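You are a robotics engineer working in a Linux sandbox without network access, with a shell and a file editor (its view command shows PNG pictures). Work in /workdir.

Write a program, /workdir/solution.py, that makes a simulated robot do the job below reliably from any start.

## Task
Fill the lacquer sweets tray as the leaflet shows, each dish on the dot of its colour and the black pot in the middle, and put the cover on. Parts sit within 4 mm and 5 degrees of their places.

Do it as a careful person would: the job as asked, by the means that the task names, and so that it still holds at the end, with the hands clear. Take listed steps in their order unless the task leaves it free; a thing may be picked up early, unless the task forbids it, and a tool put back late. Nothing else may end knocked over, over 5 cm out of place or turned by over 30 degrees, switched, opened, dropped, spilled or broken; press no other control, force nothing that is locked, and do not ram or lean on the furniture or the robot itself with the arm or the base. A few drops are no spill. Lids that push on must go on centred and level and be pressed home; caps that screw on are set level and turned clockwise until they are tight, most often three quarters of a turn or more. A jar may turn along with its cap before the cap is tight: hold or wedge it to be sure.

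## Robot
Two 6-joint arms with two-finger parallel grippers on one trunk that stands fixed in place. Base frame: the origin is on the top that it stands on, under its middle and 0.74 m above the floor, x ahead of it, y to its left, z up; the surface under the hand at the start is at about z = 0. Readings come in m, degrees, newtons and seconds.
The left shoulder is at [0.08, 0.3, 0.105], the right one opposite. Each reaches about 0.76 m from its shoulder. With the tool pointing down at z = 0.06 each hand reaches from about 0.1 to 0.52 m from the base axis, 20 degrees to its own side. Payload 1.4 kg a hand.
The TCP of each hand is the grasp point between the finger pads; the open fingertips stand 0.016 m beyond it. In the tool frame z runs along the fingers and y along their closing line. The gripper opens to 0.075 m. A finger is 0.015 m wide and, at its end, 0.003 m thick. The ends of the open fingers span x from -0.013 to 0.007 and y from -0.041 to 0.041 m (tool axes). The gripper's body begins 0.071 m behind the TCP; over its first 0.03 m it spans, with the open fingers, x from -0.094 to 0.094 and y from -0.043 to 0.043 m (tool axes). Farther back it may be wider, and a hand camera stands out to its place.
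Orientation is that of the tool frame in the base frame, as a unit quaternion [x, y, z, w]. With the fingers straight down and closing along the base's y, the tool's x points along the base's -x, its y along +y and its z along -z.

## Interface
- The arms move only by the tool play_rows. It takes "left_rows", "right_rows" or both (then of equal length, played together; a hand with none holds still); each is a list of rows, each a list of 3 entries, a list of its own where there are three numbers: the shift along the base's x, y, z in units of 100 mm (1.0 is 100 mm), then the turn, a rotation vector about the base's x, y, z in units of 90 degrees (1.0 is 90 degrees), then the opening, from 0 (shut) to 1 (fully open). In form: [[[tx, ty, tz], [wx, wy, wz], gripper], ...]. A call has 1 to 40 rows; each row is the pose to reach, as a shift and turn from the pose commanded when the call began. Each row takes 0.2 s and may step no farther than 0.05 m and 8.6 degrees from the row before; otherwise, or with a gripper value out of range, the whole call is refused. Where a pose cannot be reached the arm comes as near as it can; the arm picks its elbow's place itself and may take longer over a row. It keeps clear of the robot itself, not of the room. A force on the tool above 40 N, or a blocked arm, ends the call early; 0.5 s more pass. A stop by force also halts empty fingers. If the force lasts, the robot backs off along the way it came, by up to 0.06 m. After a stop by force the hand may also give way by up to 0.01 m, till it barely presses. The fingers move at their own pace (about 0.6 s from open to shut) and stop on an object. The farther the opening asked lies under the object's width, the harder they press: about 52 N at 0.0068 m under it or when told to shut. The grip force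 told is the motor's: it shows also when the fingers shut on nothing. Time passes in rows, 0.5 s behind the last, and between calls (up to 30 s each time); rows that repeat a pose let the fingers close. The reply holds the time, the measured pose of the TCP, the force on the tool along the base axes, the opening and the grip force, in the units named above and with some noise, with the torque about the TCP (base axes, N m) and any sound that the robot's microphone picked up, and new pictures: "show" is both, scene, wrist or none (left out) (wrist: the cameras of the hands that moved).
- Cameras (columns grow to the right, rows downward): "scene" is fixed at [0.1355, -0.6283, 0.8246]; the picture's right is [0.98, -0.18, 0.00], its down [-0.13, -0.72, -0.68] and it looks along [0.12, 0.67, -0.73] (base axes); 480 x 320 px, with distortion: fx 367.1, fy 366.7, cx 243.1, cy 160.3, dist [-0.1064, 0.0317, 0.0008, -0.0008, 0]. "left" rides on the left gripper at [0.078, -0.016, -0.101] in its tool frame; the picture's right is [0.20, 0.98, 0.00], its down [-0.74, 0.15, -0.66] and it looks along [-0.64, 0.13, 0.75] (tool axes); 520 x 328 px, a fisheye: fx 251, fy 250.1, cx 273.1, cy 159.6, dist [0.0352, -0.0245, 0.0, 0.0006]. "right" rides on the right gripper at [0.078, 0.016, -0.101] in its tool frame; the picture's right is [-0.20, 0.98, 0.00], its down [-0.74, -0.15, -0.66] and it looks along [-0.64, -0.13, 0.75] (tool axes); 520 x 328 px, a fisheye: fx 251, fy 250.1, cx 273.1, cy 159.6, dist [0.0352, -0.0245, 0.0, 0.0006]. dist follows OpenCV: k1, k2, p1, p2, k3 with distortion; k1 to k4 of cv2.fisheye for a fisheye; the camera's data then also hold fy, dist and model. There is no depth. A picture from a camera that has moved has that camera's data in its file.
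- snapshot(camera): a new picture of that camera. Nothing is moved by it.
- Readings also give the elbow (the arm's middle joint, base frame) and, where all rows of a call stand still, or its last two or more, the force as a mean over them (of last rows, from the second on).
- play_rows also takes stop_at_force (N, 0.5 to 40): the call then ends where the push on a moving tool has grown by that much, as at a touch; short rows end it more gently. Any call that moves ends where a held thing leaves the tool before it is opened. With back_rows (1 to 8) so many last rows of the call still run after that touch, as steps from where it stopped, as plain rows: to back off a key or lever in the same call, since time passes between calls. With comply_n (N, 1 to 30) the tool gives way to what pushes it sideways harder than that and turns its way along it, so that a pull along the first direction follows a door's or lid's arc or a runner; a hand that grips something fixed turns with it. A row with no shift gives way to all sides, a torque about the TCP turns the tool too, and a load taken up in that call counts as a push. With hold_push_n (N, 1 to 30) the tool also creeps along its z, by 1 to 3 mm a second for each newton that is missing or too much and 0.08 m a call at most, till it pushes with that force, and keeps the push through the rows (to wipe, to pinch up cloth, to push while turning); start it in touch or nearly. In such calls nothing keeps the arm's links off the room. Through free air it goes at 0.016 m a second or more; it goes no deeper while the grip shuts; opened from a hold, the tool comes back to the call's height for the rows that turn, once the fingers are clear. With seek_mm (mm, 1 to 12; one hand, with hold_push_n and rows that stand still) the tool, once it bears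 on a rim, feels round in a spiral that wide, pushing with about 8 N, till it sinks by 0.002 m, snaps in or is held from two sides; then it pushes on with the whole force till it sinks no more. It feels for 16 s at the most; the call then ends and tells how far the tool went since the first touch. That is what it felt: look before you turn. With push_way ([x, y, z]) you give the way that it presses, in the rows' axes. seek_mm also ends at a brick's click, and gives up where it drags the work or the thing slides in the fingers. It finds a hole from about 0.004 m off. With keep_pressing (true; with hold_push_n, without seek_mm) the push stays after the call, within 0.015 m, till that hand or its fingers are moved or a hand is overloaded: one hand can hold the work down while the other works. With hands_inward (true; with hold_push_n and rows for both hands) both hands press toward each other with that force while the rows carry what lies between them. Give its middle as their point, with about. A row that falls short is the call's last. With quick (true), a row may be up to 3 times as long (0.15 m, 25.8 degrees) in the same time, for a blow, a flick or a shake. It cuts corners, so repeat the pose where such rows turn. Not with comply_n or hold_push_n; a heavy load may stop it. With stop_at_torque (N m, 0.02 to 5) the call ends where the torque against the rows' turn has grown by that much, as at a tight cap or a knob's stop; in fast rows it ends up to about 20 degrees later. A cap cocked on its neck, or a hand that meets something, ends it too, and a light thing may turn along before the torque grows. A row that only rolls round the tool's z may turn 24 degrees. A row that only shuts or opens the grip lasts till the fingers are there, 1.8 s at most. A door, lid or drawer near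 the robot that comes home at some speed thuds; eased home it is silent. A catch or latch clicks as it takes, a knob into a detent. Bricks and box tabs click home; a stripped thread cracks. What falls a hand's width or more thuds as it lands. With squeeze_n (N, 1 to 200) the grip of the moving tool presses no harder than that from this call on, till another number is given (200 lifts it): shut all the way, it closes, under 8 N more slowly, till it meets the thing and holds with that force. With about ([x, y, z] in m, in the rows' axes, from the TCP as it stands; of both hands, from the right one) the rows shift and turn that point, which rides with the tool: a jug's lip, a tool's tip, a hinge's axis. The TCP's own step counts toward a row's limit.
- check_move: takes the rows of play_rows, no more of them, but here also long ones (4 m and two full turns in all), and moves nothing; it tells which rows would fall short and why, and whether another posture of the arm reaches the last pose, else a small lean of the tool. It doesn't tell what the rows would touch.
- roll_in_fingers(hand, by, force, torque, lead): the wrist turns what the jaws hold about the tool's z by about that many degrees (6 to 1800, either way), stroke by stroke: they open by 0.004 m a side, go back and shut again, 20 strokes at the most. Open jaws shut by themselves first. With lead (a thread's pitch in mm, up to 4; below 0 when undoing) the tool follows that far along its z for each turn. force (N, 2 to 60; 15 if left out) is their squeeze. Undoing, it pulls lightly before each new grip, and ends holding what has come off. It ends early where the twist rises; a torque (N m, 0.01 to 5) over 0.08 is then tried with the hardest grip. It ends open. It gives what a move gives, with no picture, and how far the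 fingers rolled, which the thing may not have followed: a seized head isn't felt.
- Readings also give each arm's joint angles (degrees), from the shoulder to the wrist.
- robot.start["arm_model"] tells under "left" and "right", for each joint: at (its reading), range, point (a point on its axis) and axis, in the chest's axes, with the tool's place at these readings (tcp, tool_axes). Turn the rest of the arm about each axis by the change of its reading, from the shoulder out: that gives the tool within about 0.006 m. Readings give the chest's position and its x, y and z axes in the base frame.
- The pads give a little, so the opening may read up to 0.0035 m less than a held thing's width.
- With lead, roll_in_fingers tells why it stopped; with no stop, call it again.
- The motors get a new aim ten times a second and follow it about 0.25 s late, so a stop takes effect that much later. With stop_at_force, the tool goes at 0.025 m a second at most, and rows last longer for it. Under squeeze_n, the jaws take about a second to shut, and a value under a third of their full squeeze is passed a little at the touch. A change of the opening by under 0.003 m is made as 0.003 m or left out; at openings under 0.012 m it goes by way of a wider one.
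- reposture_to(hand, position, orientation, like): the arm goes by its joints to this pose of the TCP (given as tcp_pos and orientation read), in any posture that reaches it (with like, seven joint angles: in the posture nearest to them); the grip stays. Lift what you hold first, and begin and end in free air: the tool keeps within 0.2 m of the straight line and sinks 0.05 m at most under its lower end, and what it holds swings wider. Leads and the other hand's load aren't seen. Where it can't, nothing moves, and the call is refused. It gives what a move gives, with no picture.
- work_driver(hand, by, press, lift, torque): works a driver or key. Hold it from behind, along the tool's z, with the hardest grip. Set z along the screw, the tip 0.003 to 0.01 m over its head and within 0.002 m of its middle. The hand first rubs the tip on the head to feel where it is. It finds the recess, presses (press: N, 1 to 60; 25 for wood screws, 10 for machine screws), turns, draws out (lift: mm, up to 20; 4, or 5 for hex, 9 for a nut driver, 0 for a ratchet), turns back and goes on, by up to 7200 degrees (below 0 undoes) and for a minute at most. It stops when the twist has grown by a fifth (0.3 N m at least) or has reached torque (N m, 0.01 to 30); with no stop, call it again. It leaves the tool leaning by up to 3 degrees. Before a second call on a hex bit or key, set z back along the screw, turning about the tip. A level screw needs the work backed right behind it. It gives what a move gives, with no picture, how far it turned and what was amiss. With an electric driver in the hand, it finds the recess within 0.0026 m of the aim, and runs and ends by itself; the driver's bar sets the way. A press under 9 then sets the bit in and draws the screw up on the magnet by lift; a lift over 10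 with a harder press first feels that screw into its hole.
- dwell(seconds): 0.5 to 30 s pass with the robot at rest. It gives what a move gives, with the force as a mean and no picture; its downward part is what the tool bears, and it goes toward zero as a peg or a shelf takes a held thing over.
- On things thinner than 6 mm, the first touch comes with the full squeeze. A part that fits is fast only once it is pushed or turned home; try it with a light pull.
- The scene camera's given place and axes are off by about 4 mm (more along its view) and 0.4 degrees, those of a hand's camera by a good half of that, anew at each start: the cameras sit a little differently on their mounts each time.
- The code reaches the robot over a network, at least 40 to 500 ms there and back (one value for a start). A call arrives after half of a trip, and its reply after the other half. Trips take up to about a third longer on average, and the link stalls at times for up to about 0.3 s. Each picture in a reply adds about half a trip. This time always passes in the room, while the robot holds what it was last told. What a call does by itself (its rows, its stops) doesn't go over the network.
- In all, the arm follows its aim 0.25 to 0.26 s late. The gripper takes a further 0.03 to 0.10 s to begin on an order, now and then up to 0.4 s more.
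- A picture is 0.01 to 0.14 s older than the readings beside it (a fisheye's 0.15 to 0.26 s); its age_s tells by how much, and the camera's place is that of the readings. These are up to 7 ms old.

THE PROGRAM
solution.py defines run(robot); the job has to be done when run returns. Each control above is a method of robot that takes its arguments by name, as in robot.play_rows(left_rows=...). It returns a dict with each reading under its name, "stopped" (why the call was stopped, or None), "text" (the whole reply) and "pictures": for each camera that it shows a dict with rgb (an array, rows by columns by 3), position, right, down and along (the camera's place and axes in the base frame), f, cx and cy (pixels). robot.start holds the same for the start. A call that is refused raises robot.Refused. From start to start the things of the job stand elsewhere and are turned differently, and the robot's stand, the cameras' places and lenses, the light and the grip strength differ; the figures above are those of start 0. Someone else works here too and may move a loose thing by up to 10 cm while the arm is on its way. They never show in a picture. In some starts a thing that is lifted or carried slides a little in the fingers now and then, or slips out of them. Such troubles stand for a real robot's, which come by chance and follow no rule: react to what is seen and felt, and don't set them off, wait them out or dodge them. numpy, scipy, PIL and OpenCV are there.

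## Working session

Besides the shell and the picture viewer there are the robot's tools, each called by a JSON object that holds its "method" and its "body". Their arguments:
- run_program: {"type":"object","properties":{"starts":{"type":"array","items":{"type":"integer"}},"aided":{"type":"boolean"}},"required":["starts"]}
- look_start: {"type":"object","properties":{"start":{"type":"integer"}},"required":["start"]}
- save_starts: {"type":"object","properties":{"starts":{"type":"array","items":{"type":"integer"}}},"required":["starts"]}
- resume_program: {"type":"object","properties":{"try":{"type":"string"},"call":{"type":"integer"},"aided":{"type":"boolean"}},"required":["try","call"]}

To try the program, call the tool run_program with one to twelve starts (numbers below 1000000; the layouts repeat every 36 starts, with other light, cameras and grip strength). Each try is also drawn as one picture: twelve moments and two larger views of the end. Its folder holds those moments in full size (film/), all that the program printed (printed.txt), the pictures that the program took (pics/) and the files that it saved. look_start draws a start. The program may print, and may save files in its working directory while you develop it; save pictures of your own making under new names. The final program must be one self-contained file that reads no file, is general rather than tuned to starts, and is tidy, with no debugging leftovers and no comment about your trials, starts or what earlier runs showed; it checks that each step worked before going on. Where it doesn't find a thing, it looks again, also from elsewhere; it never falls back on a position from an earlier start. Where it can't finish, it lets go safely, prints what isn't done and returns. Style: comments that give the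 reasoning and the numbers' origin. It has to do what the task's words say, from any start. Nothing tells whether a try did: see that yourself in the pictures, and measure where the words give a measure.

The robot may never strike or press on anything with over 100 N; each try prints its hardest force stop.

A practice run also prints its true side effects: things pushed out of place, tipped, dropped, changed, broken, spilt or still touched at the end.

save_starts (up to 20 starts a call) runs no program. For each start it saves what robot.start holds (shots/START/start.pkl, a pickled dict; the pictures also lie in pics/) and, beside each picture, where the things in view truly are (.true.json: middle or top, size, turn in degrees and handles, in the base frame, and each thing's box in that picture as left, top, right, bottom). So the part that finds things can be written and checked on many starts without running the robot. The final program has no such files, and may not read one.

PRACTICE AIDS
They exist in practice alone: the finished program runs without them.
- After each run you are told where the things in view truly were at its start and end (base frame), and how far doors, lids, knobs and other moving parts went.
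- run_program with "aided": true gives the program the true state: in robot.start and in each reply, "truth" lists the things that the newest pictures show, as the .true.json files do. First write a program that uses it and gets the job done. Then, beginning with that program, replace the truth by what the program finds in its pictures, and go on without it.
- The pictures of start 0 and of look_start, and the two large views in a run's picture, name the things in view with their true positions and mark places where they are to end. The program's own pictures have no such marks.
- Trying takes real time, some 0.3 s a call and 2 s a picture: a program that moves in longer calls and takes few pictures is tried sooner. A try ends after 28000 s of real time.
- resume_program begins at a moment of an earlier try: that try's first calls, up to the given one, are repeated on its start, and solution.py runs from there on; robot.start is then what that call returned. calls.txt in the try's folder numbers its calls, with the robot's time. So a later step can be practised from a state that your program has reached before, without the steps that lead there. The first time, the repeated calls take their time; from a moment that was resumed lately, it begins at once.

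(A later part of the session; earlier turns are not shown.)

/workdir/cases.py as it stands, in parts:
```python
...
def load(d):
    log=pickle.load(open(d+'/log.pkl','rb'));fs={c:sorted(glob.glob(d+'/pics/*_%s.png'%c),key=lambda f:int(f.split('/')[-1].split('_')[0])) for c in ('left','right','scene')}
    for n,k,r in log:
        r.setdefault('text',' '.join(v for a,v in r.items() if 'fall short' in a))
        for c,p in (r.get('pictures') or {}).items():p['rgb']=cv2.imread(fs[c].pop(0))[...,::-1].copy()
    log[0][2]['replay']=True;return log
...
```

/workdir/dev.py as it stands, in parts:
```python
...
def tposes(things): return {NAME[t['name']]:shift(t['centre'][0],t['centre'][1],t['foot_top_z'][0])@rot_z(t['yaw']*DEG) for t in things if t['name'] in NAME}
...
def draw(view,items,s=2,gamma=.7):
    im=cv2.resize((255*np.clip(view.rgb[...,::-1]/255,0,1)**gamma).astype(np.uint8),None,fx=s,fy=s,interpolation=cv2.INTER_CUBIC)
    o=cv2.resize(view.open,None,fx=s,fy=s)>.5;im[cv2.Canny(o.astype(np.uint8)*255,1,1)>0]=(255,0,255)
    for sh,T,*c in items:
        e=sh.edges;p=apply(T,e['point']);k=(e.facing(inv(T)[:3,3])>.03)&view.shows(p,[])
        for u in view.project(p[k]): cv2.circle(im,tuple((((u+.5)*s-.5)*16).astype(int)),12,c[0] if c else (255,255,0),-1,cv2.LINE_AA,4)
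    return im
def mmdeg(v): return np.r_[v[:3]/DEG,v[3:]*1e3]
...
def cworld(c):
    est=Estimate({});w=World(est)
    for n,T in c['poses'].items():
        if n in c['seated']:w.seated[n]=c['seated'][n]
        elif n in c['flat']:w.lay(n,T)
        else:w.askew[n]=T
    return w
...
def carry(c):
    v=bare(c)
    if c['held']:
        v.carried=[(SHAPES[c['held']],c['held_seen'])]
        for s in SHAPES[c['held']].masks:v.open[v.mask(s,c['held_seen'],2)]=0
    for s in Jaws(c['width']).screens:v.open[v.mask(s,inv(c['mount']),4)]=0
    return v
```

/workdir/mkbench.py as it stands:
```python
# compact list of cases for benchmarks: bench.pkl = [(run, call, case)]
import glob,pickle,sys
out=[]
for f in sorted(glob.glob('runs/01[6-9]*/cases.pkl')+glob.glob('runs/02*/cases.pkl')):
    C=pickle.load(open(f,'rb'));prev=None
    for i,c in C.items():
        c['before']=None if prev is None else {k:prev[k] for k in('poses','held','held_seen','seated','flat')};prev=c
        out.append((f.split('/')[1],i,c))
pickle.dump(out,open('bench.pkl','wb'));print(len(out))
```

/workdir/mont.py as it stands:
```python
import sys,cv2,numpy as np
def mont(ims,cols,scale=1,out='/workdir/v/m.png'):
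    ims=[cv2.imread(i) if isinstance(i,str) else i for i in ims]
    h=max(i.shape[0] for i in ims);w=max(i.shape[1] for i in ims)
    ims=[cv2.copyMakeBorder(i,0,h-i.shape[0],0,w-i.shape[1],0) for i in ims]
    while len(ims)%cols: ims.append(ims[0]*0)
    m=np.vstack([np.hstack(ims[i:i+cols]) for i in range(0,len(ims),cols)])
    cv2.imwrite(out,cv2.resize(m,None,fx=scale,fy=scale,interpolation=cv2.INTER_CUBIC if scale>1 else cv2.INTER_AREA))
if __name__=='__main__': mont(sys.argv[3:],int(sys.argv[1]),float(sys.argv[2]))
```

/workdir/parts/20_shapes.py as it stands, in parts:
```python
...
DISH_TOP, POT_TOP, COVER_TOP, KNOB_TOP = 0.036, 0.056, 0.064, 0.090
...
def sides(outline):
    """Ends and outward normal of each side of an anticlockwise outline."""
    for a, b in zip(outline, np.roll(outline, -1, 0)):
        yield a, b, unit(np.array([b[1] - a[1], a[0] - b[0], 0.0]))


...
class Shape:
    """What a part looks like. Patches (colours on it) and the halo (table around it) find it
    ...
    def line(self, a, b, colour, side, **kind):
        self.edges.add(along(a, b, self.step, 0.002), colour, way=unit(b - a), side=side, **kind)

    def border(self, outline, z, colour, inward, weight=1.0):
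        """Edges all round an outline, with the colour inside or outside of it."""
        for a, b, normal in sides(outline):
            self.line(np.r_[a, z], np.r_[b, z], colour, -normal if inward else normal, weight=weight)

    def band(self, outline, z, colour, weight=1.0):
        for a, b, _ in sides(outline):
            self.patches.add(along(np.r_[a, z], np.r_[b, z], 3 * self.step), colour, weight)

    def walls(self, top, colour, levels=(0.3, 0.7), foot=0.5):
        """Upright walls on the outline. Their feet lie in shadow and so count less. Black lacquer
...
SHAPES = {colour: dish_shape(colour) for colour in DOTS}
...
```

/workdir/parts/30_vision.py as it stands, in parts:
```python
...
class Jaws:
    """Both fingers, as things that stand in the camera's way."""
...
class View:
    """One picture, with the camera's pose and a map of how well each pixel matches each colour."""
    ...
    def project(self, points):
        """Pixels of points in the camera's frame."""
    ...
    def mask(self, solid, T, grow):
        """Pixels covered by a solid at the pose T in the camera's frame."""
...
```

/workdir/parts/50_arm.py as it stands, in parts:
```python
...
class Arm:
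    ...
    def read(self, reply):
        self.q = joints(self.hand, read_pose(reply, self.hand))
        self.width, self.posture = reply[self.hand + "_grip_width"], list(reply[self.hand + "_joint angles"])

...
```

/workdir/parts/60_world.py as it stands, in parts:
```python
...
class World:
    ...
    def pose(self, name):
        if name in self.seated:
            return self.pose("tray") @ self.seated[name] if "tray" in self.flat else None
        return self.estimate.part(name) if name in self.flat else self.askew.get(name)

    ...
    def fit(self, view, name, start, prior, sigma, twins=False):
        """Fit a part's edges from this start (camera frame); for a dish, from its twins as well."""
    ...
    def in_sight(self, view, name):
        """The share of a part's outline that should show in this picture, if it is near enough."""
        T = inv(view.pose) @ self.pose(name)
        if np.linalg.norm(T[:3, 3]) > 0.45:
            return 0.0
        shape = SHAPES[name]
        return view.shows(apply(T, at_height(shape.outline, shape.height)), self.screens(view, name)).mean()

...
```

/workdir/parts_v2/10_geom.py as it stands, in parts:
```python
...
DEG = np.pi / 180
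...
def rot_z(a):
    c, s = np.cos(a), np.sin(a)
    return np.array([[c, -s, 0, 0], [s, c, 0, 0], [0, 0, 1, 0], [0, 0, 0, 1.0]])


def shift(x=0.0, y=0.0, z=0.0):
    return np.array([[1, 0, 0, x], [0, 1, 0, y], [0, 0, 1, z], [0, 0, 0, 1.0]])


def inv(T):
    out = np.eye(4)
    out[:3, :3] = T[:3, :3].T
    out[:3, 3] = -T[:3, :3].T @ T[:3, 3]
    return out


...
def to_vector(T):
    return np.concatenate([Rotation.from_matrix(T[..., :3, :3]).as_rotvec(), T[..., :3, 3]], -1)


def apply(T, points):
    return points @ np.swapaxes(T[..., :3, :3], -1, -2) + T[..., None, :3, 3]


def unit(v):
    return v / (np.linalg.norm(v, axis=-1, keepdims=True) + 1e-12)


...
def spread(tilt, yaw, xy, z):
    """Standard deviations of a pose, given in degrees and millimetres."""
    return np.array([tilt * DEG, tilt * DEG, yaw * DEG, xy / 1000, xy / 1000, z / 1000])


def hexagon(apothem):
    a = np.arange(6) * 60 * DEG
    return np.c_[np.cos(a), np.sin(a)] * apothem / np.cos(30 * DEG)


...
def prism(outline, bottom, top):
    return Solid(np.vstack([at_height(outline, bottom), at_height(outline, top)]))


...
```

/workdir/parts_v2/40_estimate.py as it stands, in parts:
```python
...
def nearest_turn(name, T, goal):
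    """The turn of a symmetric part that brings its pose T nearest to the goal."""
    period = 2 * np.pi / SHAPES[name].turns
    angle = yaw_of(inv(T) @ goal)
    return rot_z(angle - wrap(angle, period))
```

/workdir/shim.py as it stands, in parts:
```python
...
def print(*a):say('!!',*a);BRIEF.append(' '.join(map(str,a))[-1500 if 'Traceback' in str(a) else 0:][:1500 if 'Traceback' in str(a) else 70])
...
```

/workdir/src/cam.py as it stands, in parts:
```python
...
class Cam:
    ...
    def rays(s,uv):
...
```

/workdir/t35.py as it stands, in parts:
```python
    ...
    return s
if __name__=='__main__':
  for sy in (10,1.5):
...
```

View /workdir/v/m.png

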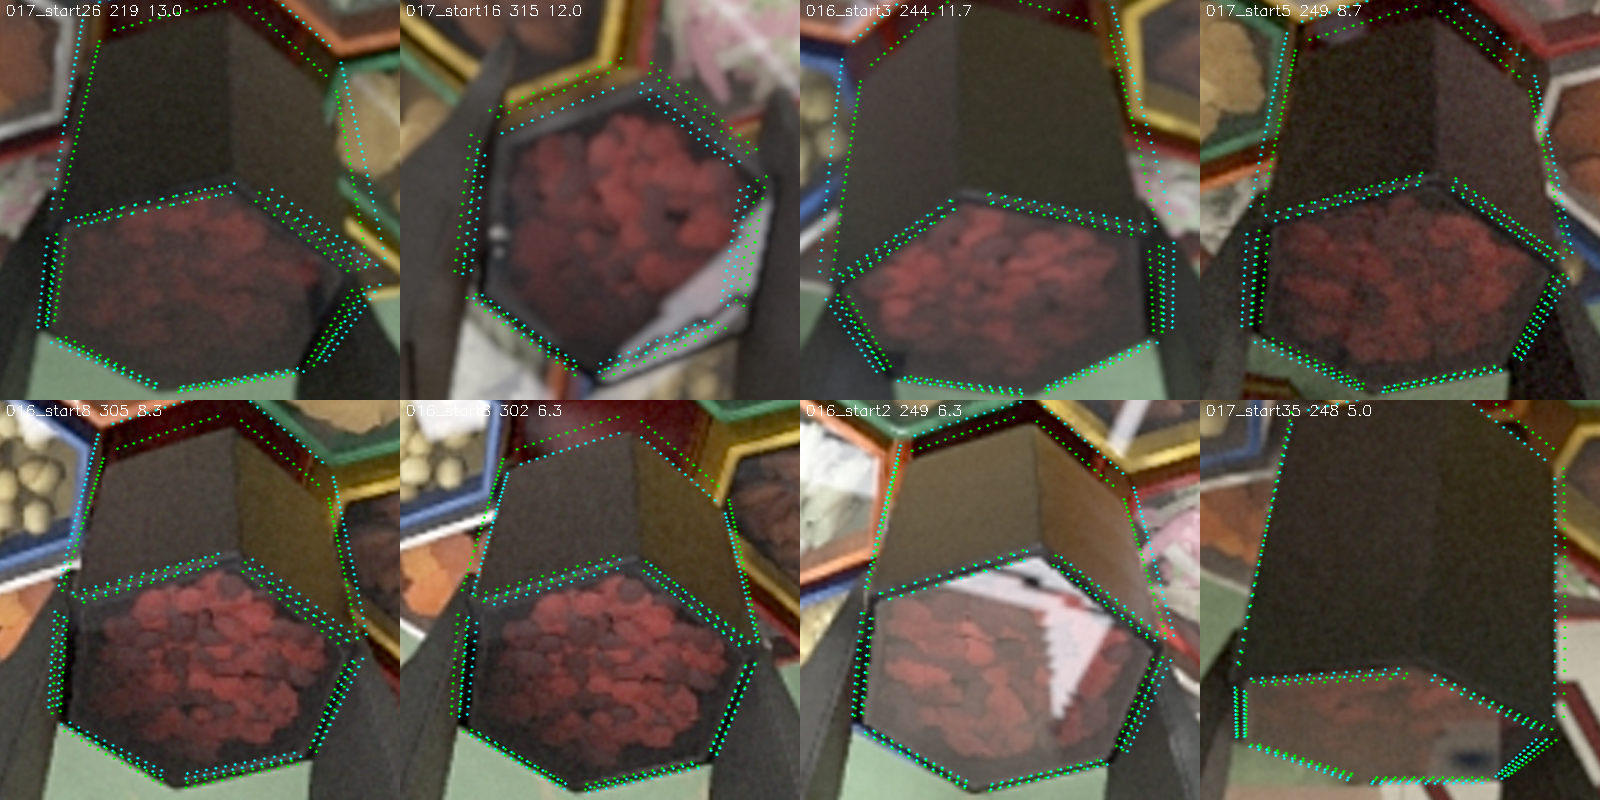

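```bash
cd /workdir; python3 cases.py runs/017_start0:330 >/dev/null; python3 mkbench.py; cat > t37.py <<'E'
exec(open('dev.py').read())
B=pickle.load(open('bench.pkl','rb'));first=None
def tex(c):
    g=np.log(c['pic']['rgb'].astype(np.float32)+20).mean(-1)
    t=cv2.GaussianBlur(g,(0,0),1.0)-cv2.GaussianBlur(g,(0,0),3)
    return t/np.sqrt(cv2.GaussianBlur(t*t,(0,0),6)+1e-4)
rows=[]
for d,i,c in B:
    if not c['held']:first=None;continue
    if first is None or first[0]!=d or first[2]['held']!=c['held']:first=(d,i,c);continue
    a=first[2];n=c['held'];v=View(a['pic']);sh=SHAPES[n]
    if n=='cover':first=(d,i,c);continue
    m=v.mask(prism(sh.outline,sh.height-.001,sh.height),a['held_seen'],0)&(v.open>0)&(v.rays[...,1]<.36)
    for s in Jaws(a['width']).screens:m&=~v.mask(s,inv(a['mount']),4)
    A,Bm=tex(a),tex(c);ys,xs=np.nonzero(m);x=A[ys,xs];x=(x-x.mean())/x.std();R=14
    Bp=np.pad(Bm,R);S=np.zeros((2*R+1,2*R+1))
    for dy in range(2*R+1):
        for dx in range(2*R+1):
            y=Bp[ys+dy,xs+dx];S[dy,dx]=(x*y).mean()/y.std()
    k=np.unravel_index(S.argmax(),S.shape);tool=inv(c['mount'])
    e=mmdeg(to_vector(inv(tool)@c['held_seen']@inv(a['held_seen'])@tool))
    rows.append((n,S[R,R],S.max(),k[0]-R,k[1]-R))
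    if S[R,R]<.35 or abs(k[0]-R)+abs(k[1]-R)>0 or np.abs(e).max()>2:print(d,i,n,'zero %.2f best %.2f'%(S[R,R],S.max()),k[0]-R,k[1]-R,e[[1,3,5]],'w %.1f'%((c['width']-a['width'])*1e3))
    first=(d,i,c)
print(len(rows),np.percentile([r[1] for r in rows],[5,10,25,50,75]))
E
python3 t37.py
```

```text
1646
016_start0 46 yellow zero 0.70 best 0.71 1 1 [-0.02 -0.07  0.05] w 0.0
016_start0 69 yellow zero 0.58 best 0.63 -1 1 [-0.12 -0.01 -0.05] w 0.0
016_start0 115 orange zero 0.73 best 0.76 0 -1 [ 0.06  0.02 -0.01] w 0.0
016_start2 79 yellow zero 0.43 best 0.45 -1 1 [-0.00 -0.03 -0.02] w 0.0
016_start2 151 green zero 0.10 best 0.47 -4 1 [-2.19  0.72  4.56] w 0.0
016_start2 169 green zero -0.03 best 0.64 -4 0 [-0.25  0.85  1.35] w 0.0
016_start2 246 pot zero 0.43 best 0.46 1 0 [ 1.27 -2.78  2.78] w 0.0
016_start2 249 pot zero 0.61 best 0.65 1 1 [-0.08 -0.08 -0.10] w 0.0
016_start2 260 pot zero 0.72 best 0.78 0 -1 [-0.08  0.08 -0.09] w 0.0
016_start21 103 orange zero -0.06 best 0.59 -9 0 [-2.11  0.31  7.48] w 0.0
016_start21 129 green zero 0.26 best 0.69 -3 0 [-0.11  0.54  0.39] w 0.0
016_start21 153 white zero 0.60 best 0.78 -1 1 [-0.83 -0.45  2.44] w -0.7
016_start21 226 pot zero 0.71 best 0.74 -1 -1 [-0.03  0.04  0.09] w 0.0
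016_start21 229 pot zero 0.74 best 0.75 -1 0 [ 0.07  0.11 -0.11] w 0.0
016_start21 233 pot zero 0.61 best 0.61 0 0 [-5.20 -3.50  5.55] w 0.0
016_start27 45 yellow zero 0.67 best 0.70 0 -1 [ 0.02 -0.02  0.01] w 0.0
016_start27 113 orange zero 0.70 best 0.70 0 1 [ 0.10  0.00  0.17] w 0.0
016_start27 260 pot zero 0.93 best 0.93 0 0 [-3.17 -5.53  7.40] w 0.0
016_start3 90 red zero 0.52 best 0.54 -1 0 [ 0.08  0.29 -0.09] w 0.0
016_start3 115 orange zero 0.68 best 0.69 -1 0 [-0.07  0.06  0.05] w 0.0
016_start3 133 orange zero -0.06 best 0.42 -10 0 [-1.95  0.33  8.49] w -0.3
016_start3 159 green zero 0.21 best 0.70 -3 -1 [-0.05  0.60  1.18] w 0.0
016_start3 188 white zero 0.64 best 0.72 -1 -1 [-0.00 -0.02 -0.01] w 0.0
016_start3 211 blue zero 0.56 best 0.58 1 0 [ 0.08  0.08  0.01] w 0.0
016_start3 247 pot zero 0.95 best 0.95 0 0 [-2.87 -3.95  4.89] w 0.0
016_start8 107 orange zero 0.71 best 0.75 0 -1 [-0.01  0.03  0.00] w 0.0
016_start8 228 blue zero 0.58 best 0.59 0 1 [-0.12  0.10 -0.04] w 0.0
016_start8 257 pot zero 0.71 best 0.71 0 0 [-6.97 -3.13  5.65] w 0.0
016_start8 262 pot zero 0.94 best 0.94 0 0 [-12.77   2.43   5.26] w 0.0
017_start0 46 yellow zero 0.70 best 0.72 1 1 [-0.02 -0.05  0.06] w 0.0
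017_start0 63 yellow zero 0.55 best 0.61 -1 2 [-0.17  0.01 -0.13] w 0.0
017_start0 114 orange zero 0.71 best 0.73 0 -1 [ 0.07  0.00 -0.03] w 0.0
017_start1 50 yellow zero 0.70 best 0.72 0 -1 [ 0.04  0.05 -0.04] w 0.0
017_start1 213 blue zero 0.70 best 0.79 1 1 [ 0.04 -0.07 -0.00] w 0.0
017_start1 247 pot zero 0.94 best 0.94 0 0 [-9.65 -1.16  6.57] w 0.0
017_start14 47 yellow zero 0.68 best 0.68 1 0 [ 0.03 -0.12 -0.02] w 0.0
017_start16 65 yellow zero 0.10 best 0.54 -3 0 [-0.14  0.65  1.14] w 0.0
017_start16 147 red zero 0.48 best 0.49 -1 0 [ 0.04  0.21  0.00] w 0.0
017_start16 205 green zero -0.07 best 0.44 -8 0 [-0.75  0.33  7.47] w -0.3
017_start16 315 pot zero 0.59 best 0.60 0 -1 [-10.52  -3.59   6.50] w -0.4
017_start16 320 pot zero 0.40 best 0.40 1 0 [-0.07 -0.16 -0.30] w 0.0
017_start16 326 pot zero 0.06 best 0.14 11 13 [-4.90  6.67 -1.82] w 0.0
017_start16 372 pot zero 0.36 best 0.39 1 -1 [-0.01 -0.13 -0.01] w 0.0
017_start17 48 yellow zero 0.65 best 0.70 0 -1 [ 0.04  0.02 -0.03] w 0.0
017_start17 51 yellow zero 0.71 best 0.77 0 -1 [ 0.02  0.05 -0.09] w 0.0
017_start17 54 yellow zero 0.85 best 0.87 0 -1 [-0.10  0.01 -0.12] w 0.0
017_start17 203 orange zero 0.57 best 0.57 -1 0 [-0.09 -0.03  0.14] w 0.0
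017_start17 221 orange zero 0.66 best 0.67 0 1 [-0.07  0.11 -0.03] w 0.0
017_start17 235 orange zero 0.25 best 0.25 -1 0 [ 3.94  0.10 -1.29] w 0.0
017_start17 285 green zero 0.29 best 0.33 -13 1 [-0.02 -0.02 -0.05] w 0.0
017_start17 402 pot zero 0.79 best 0.79 0 0 [-7.41 -4.31  6.10] w 0.0
017_start17 412 pot zero 0.91 best 0.91 0 0 [-5.06  1.61  1.41] w 0.0
017_start17 418 pot zero -0.05 best 0.53 8 0 [10.99 -4.06 -8.63] w 0.2
017_start17 424 pot zero -0.05 best 0.17 10 5 [  3.79   7.68 -13.12] w -0.2
017_start17 427 pot zero 0.76 best 0.83 1 0 [ 0.03 -0.06 -0.27] w 0.0
017_start17 462 pot zero 0.46 best 0.46 0 0 [-1.32  3.37 -3.07] w 0.0
017_start19 117 orange zero 0.63 best 0.67 -1 0 [-0.07  0.09  0.04] w 0.0
017_start19 262 pot zero 0.90 best 0.94 0 -1 [ 0.13  0.12 -0.06] w 0.0
017_start24 51 yellow zero -0.17 best 0.60 -8 -1 [-2.41  0.44  6.98] w 0.0
017_start24 53 yellow zero -0.00 best 0.85 -4 0 [ 0.53  0.98  1.75] w 0.0
017_start24 103 red zero -0.01 best 0.49 -6 0 [ 3.75 -0.11  4.51] w 0.0
017_start26 46 yellow zero 0.66 best 0.66 -1 0 [-0.07  0.04  0.05] w 0.0
017_start26 95 orange zero 0.01 best 0.29 -14 2 [-1.90  0.45 13.84] w -0.2
017_start26 146 white zero 0.04 best 0.81 -6 1 [-2.89  0.90  4.64] w -0.2
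017_start26 192 blue zero 0.75 best 0.75 -1 0 [ 0.08  0.17 -0.04] w 0.0
017_start34 235 blue zero 0.58 best 0.68 0 -1 [-0.01  0.01 -0.02] w 0.0
017_start34 253 blue zero 0.67 best 0.71 0 1 [ 0.02  0.00  0.00] w 0.0
017_start35 46 yellow zero 0.31 best 0.33 -1 -1 [ 0.10  0.08 -0.18] w 0.0
017_start35 55 yellow zero 0.85 best 0.85 0 -1 [ 0.06  0.03 -0.11] w 0.0
017_start35 61 yellow zero 0.76 best 0.83 1 1 [ 0.07  0.05  0.24] w 0.0
017_start35 135 orange zero 0.82 best 0.82 0 -1 [ 0.10 -0.03  0.10] w 0.0
017_start35 166 green zero 0.74 best 0.77 -1 -1 [ 0.01  0.08 -0.05] w 0.0
017_start35 172 green zero 0.69 best 0.69 -1 0 [ 0.02  0.03  0.06] w 0.0
017_start35 219 blue zero 0.60 best 0.63 -1 0 [ 0.10  0.06  0.13] w 0.0
017_start35 256 pot zero 0.79 best 0.79 0 -1 [ 0.00  0.00  0.00] w 0.0
017_start5 47 yellow zero 0.51 best 0.54 0 1 [-0.06 -0.03 -0.10] w 0.0
017_start5 255 pot zero 0.81 best 0.81 0 0 [-2.49 -4.18  5.40] w 0.0
017_start6 53 yellow zero -0.31 best 0.81 -6 1 [-1.63  0.20  5.18] w 0.0
017_start6 102 orange zero 0.46 best 0.47 0 -1 [ 0.03  0.13  0.03] w 0.0
017_start6 104 orange zero 0.18 best 0.45 -2 0 [-0.66  0.66  0.38] w 0.1
017_start6 107 orange zero 0.30 best 0.35 -4 -2 [-3.15  0.88  0.48] w -0.1
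017_start6 128 orange zero 0.01 best 0.43 -5 1 [-0.58  1.33  1.19] w 0.0
017_start6 199 green zero -0.07 best 0.45 -11 1 [-3.03  2.44  5.65] w -0.1
017_start6 320 pot zero 0.68 best 0.72 0 1 [-0.16  0.00  0.03] w 0.0
017_start6 325 pot zero 0.68 best 0.74 -1 -1 [-0.13  0.07  0.03] w 0.0
017_start6 331 pot zero 0.69 best 0.72 0 -1 [-7.88 -2.40  5.05] w 0.0
531 [ 0.40  0.53  0.73  0.88  0.94]
```

```bash
cd /workdir; for f in runs/01[67]*/diag.txt; do awk -v f=$(basename $(dirname $f)) '/== pick/{p=$5" "$6" "$8" "$10} /FRESH/{if (p ~ /pot|cover/) print f, $1, p, substr($0,index($0,"sup"))}' $f; done | sort -k3,3 -s; echo; cat runs/01[67]*/diag.txt | awk '/== pick/{p=$5} /FRESH/{if (p !~ /pot|cover/) print substr($0,index($0,"["))}' | tr -d '[' | tr ']' ' ' | python3 -c "
import sys,numpy as np
a=np.array([[float(x) for x in l.replace('-',' -').split()] for l in sys.stdin]);np.set_printoptions(precision=1,suppress=True)
print(len(a),np.median(a,0),a.std(0));print(np.percentile(a,[2,10,90,98],axis=0))"
```

```text
016_start2 276 cover right 0 0 sup 0.88 amt 111 [  0.1  -0.3  -0.0][  0.9   2.0  -0.6]
016_start2 297 cover left 0 0 sup 0.83 amt 108 [  0.2   0.2  -0.3][ -0.9   0.4  -1.8]
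016_start21 247 cover right 10 0 sup 0.95 amt 126 [  0.6  -0.1  -0.0][  1.5  -0.5   0.6]
016_start27 280 cover right 0 0 sup 0.91 amt 117 [ -0.3   0.1  -0.2][ -0.8   0.7  -1.0]
016_start3 277 cover right 5 0 sup 0.88 amt 113 [ -0.5  -1.4   0.4][ -8.0   0.7  -1.5]
016_start8 331 cover right 0 0 sup 0.90 amt 116 [  0.4  -0.3  -0.0][ -1.5   1.9  -0.5]
016_start8 362 cover left 5 0 sup 0.95 amt 119 [  0.5   0.2  -0.0][ -0.8  -0.3  -2.3]
017_start1 262 cover right 20 0 sup 0.94 amt 123 [ -0.4   0.4   0.1][ -0.9   1.7  -2.2]
017_start1 284 cover left 5 0 sup 0.85 amt 108 [ -0.1   0.3  -0.1][ -0.3  -0.0   0.4]
017_start16 397 cover right 10 0 sup 0.82 amt 103 [  0.1   0.2   0.2][ -0.7   1.4  -0.7]
017_start17 526 cover right 15 0 sup 0.82 amt  99 [  0.0  -0.6   0.0][  0.3  -0.1   0.4]
017_start19 287 cover right 5 0 sup 0.86 amt 107 [ -0.2  -0.4  -0.2][ -0.5  -0.5  -0.9]
017_start24 300 cover right 0 0 sup 0.88 amt 108 [  0.1  -0.5  -0.0][ -0.2   0.3  -0.4]
017_start26 247 cover right 5 0 sup 0.90 amt 112 [ -0.0  -0.2  -0.3][  1.8   0.9  -1.3]
017_start26 269 cover left 5 0 sup 0.80 amt  99 [ -0.8  -0.1  -0.2][  0.4   0.2   1.3]
017_start26 287 cover right 0 0 sup 0.93 amt 115 [  0.4  -0.1  -0.0][  0.3   1.3  -2.0]
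017_start26 306 cover left 0 0 sup 0.84 amt 109 [ -0.5  -0.5   0.4][ -0.7   0.2  -1.6]
017_start34 310 cover right 20 0 sup 0.97 amt 119 [  0.1  -0.3   0.3][ -0.9   1.7  -2.4]
017_start35 270 cover right 10 0 sup 0.84 amt 105 [ -0.6   0.4  -0.6][ -1.3  -0.2   0.6]
017_start5 269 cover right 25 0 sup 0.97 amt 129 [  0.6  -0.1  -0.0][  1.6   0.4   0.6]
016_start2 244 pot left 0 0 sup 0.55 amt  58 [  1.3  -0.8  -1.0][  0.8   1.4  -1.0]
016_start21 222 pot left 0 0 sup 0.63 amt  68 [  0.2   3.2  -0.7][ -3.3   0.2   1.5]
016_start27 254 pot right 20 0 sup 0.63 amt  68 [  0.3   1.9   1.5][  0.0   0.5   0.6]
016_start3 240 pot right 15 0 sup 0.73 amt  79 [ -0.5   1.0   1.4][  1.7  -0.4  -2.5]
016_start8 255 pot left 15 0 sup 0.72 amt  60 [  0.8   0.6   0.4][ -2.0  -0.8   0.4]
016_start8 300 pot left 0 0 sup 0.61 amt  66 [ -0.3   4.2  -0.5][ -4.8  -1.3   1.7]
017_start1 234 pot left 0 0 sup 0.69 amt  74 [ -0.8   3.2  -0.6][ -4.5  -0.4  -0.1]
017_start16 311 pot left 35 5 sup 0.79 amt  52 [  0.7   0.3   0.1][ -4.3   1.7   1.1]
017_start16 370 pot right 10 0 sup 0.46 amt  49 [  1.1  -3.1   0.2][  0.6   1.2   1.0]
017_start17 382 pot left 10 0 sup 0.50 amt  51 [  1.6   4.4  -0.7][ -8.5   1.5   3.2]
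017_start17 400 pot left 10 0 sup 0.57 amt  50 [  1.7  -0.6  -0.3][  2.0   1.6  -0.7]
017_start17 443 pot left 10 0 sup 0.54 amt  54 [  1.6   4.1  -0.3][ -4.6   1.6   0.3]
017_start17 460 pot left 10 0 sup 0.52 amt  47 [  2.5   0.2   0.1][ -3.3   1.6   3.1]
017_start17 478 pot left 10 0 sup 0.53 amt  53 [  1.9   3.4  -0.4][ -6.7   1.5   2.8]
017_start17 495 pot left 15 0 sup 0.71 amt  77 [ -0.0   1.6  -1.1][ -0.6   1.2   0.2]
017_start19 255 pot left 40 0 sup 0.69 amt  63 [ -0.8  -0.6  -0.5][  3.8   0.8  -5.3]
017_start24 274 pot right 20 0 sup 0.66 amt  72 [  0.9   0.5   0.3][  2.0   0.4  -2.2]
017_start26 215 pot left 10 0 sup 0.77 amt  84 [ -1.0   0.8  -0.2][ -1.2   0.0  -1.2]
017_start34 283 pot left 30 0 sup 0.60 amt  65 [ -1.0   0.8  -0.6][  1.5  -0.6  -0.8]
017_start35 243 pot left 30 0 sup 0.57 amt  60 [  0.2   3.5   0.2][ -0.9  -0.9  -2.3]
017_start5 244 pot left 10 0 sup 0.72 amt  78 [  1.7   0.1  -1.2][ -0.6   0.8  -0.4]
017_start6 313 pot right 5 0 sup 0.52 amt  53 [ -0.3   1.9   1.2][  0.0   0.7  -0.8]

141 [ 0.  -0.9  0.1 -0.1  0.  -0.6] [0.5 0.6 0.4 1.1 1.1 1.3]
[[-0.9 -2.3 -0.7 -2.1 -2.3 -3.7]
 [-0.5 -1.6 -0.3 -1.4 -1.4 -2.2]
 [ 0.5 -0.3  0.6  1.2  1.2  0.7]
 [ 0.9  0.3  0.7  2.4  2.1  1.8]]
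```

```bash
cd /workdir; cat > t38.py <<'E'
# pot on the table, close looks
exec(open('dev.py').read())
B=pickle.load(open('bench.pkl','rb'));V=[]
for k,(d,i,c) in enumerate(B):
    if c['held'] or 'pot' not in c['flat'] or not c['before'] or 'pot' not in c['before']['flat']:continue
    T=inv(c['cam'])@c['poses']['pot']
    if np.linalg.norm(T[:3,3])>.24:continue
    v=carry(c);w=cworld(c)
    if w.in_sight(v,'pot')<.6:continue
    V.append((d,i,c,v,w))
del B;print(len(V))
def mk(colour='black',ap=.025,inner=None,iw=.4,crease=0,foot=.5):
    s=Shape(hexagon(ap),POT_TOP,6,.002);s.walls(POT_TOP,colour,foot=foot,levels=(.2,.5,.8));s.band(hexagon(0.012), POT_TOP, "red", 2.0)
    if inner:s.border(hexagon(ap-inner),POT_TOP,'any',False,iw)
    if crease:
        F=list(sides(s.outline))
        for k,(a,b,n) in enumerate(F):s.line(np.r_[a,0],np.r_[a,POT_TOP],'any',unit(np.r_[b-a,0]),front=n,back=-F[k-1][2],weight=crease)
    return s
def ev(sh,tag,sig=None,show=False):
    SHAPES['pot']=sh;R=[];ims=[];rng=np.random.default_rng(1)
    for d,i,c,v,w in V:
        G=tposes(c['truth'].values())['pot'];P=c['poses']['pot'];G=G@nearest_turn('pot',G,P)
        S=inv(v.pose)@P@shift(*rng.normal(size=2)*.002)
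        f=w.fit(v,'pot',S,S,spread(2,6,15,6) if sig is None else sig)
        X=v.pose@f.pose;mid=shift(z=.028);a=np.arctan2(*(X[:2,3]-v.pose[:2,3])[::-1]);A=rot_z(a)[:3,:3]
        r=A.T@Rotation.from_matrix(X[:3,:3]@P[:3,:3].T).as_rotvec()/DEG;e=A.T@((X@mid)[:3,3]-(P@mid)[:3,3])*1e3
        R.append([*r,*e,f.support])
        if show:
            im=draw(v,[(sh,inv(v.pose)@P,(0,255,0)),(sh,f.pose,(255,255,0))],4)
            u=(v.project(apply(f.pose,np.array([[0,0,.03]])))[0]*4).astype(int)
            im=cv2.copyMakeBorder(im,200,200,200,200,0)[u[1]:u[1]+400,u[0]:u[0]+400].copy()
            cv2.putText(im,'%s %d %s'%(d,i,np.array(R[-1])[[1,3,5,6]].round(1)),(5,15),0,.45,(255,255,255));ims.append((np.linalg.norm(e),im))
    R=np.array(R);print(tag,'mean',R.mean(0),'sd',R.std(0)[:6],'max',np.abs(R).max(0)[:6])
    if show:ims.sort(key=lambda a:-a[0]);mont([a[1] for a in ims[:8]],4)
if __name__=='__main__':
    ev(mk(),'dark',show=True);ev(mk(foot=1),'foot');ev(mk(inner=.002),'inner2');ev(mk(inner=.0025),'inner2.5');ev(mk(crease=.5),'crease');ev(mk(),'tight',spread(.7,6,15,2))
E
python3 t38.py
```

```text
36Traceback (most recent call last):
  File "/workdir/t38.py", line 36, in <module>
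    ev(mk(),'dark',show=True);ev(mk(foot=1),'foot');ev(mk(inner=.002),'inner2');ev(mk(inner=.0025),'inner2.5');ev(mk(crease=.5),'crease');ev(mk(),'tight',spread(.7,6,15,2))
    ~~^^^^^^^^^^^^^^^^^^^^^^^
  File "/workdir/t38.py", line 32, in ev
    cv2.putText(im,'%s %d %s'%(d,i,np.array(R[-1])[[1,3,5,6]].round(1)),(5,15),0,.45,(255,255,255));ims.append((np.linalg.norm(e),im))
    ~~~~~~~~~~~^^^^^^^^^^^^^^^^^^^^^^^^^^^^^^^^^^^^^^^^^^^^^^^^^^^^^^^^^^^^^^^^^^^^^^^^^^^^^^^^^^^^
cv2.error: OpenCV(4.12.0) :-1: error: (-5:Bad argument) in function 'putText'
> Overload resolution failed:
>  - Layout of the output array img is incompatible with cv::Mat
>  - Expected Ptr<cv::UMat> for argument 'img'
```

```bash
cd /workdir; sed -i 's/\[0\]\*4).astype(int)/[0]*4).astype(int).clip(0,[2079,1311])/; s/in_sight(v,.pot.)<.6/in_sight(v,"pot")<.3/' t38.py; python3 t38.py
```

```text
42
dark mean [ 0.05  0.04 -0.01 -0.98 -0.08  1.05  0.91] sd [ 0.52  1.03  0.97  1.76  0.71  1.50] max [ 2.12  2.44  4.49  7.79  2.37  5.70]
foot mean [ 0.04  0.17 -0.07 -0.98 -0.07  0.98  0.90] sd [ 0.53  1.36  1.24  1.81  0.73  1.44] max [ 2.16  4.55  6.75  7.79  2.38  5.70]
inner2 mean [ 0.05 -0.22 -0.07 -1.14 -0.07  1.17  0.80] sd [ 0.55  0.85  0.89  1.75  0.72  1.58] max [ 2.24  2.57  3.78  7.69  2.36  6.12]
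inner2.5 mean [ 0.03 -0.45 -0.04 -1.25 -0.07  1.26  0.81] sd [ 0.56  0.87  0.89  1.88  0.75  1.74] max [ 2.24  2.66  3.84  7.67  2.36  7.56]
crease mean [-0.01 -0.07 -0.34 -1.24 -0.09  1.29  0.86] sd [ 0.44  0.92  0.78  1.77  0.74  1.56] max [ 1.48  2.59  1.93  7.82  2.43  6.20]
tight mean [ 0.01 -0.15 -0.05 -0.89 -0.13  0.94  0.90] sd [ 0.21  0.42  0.64  1.73  0.71  1.23] max [ 0.56  1.04  1.95  6.94  2.37  5.53]
```

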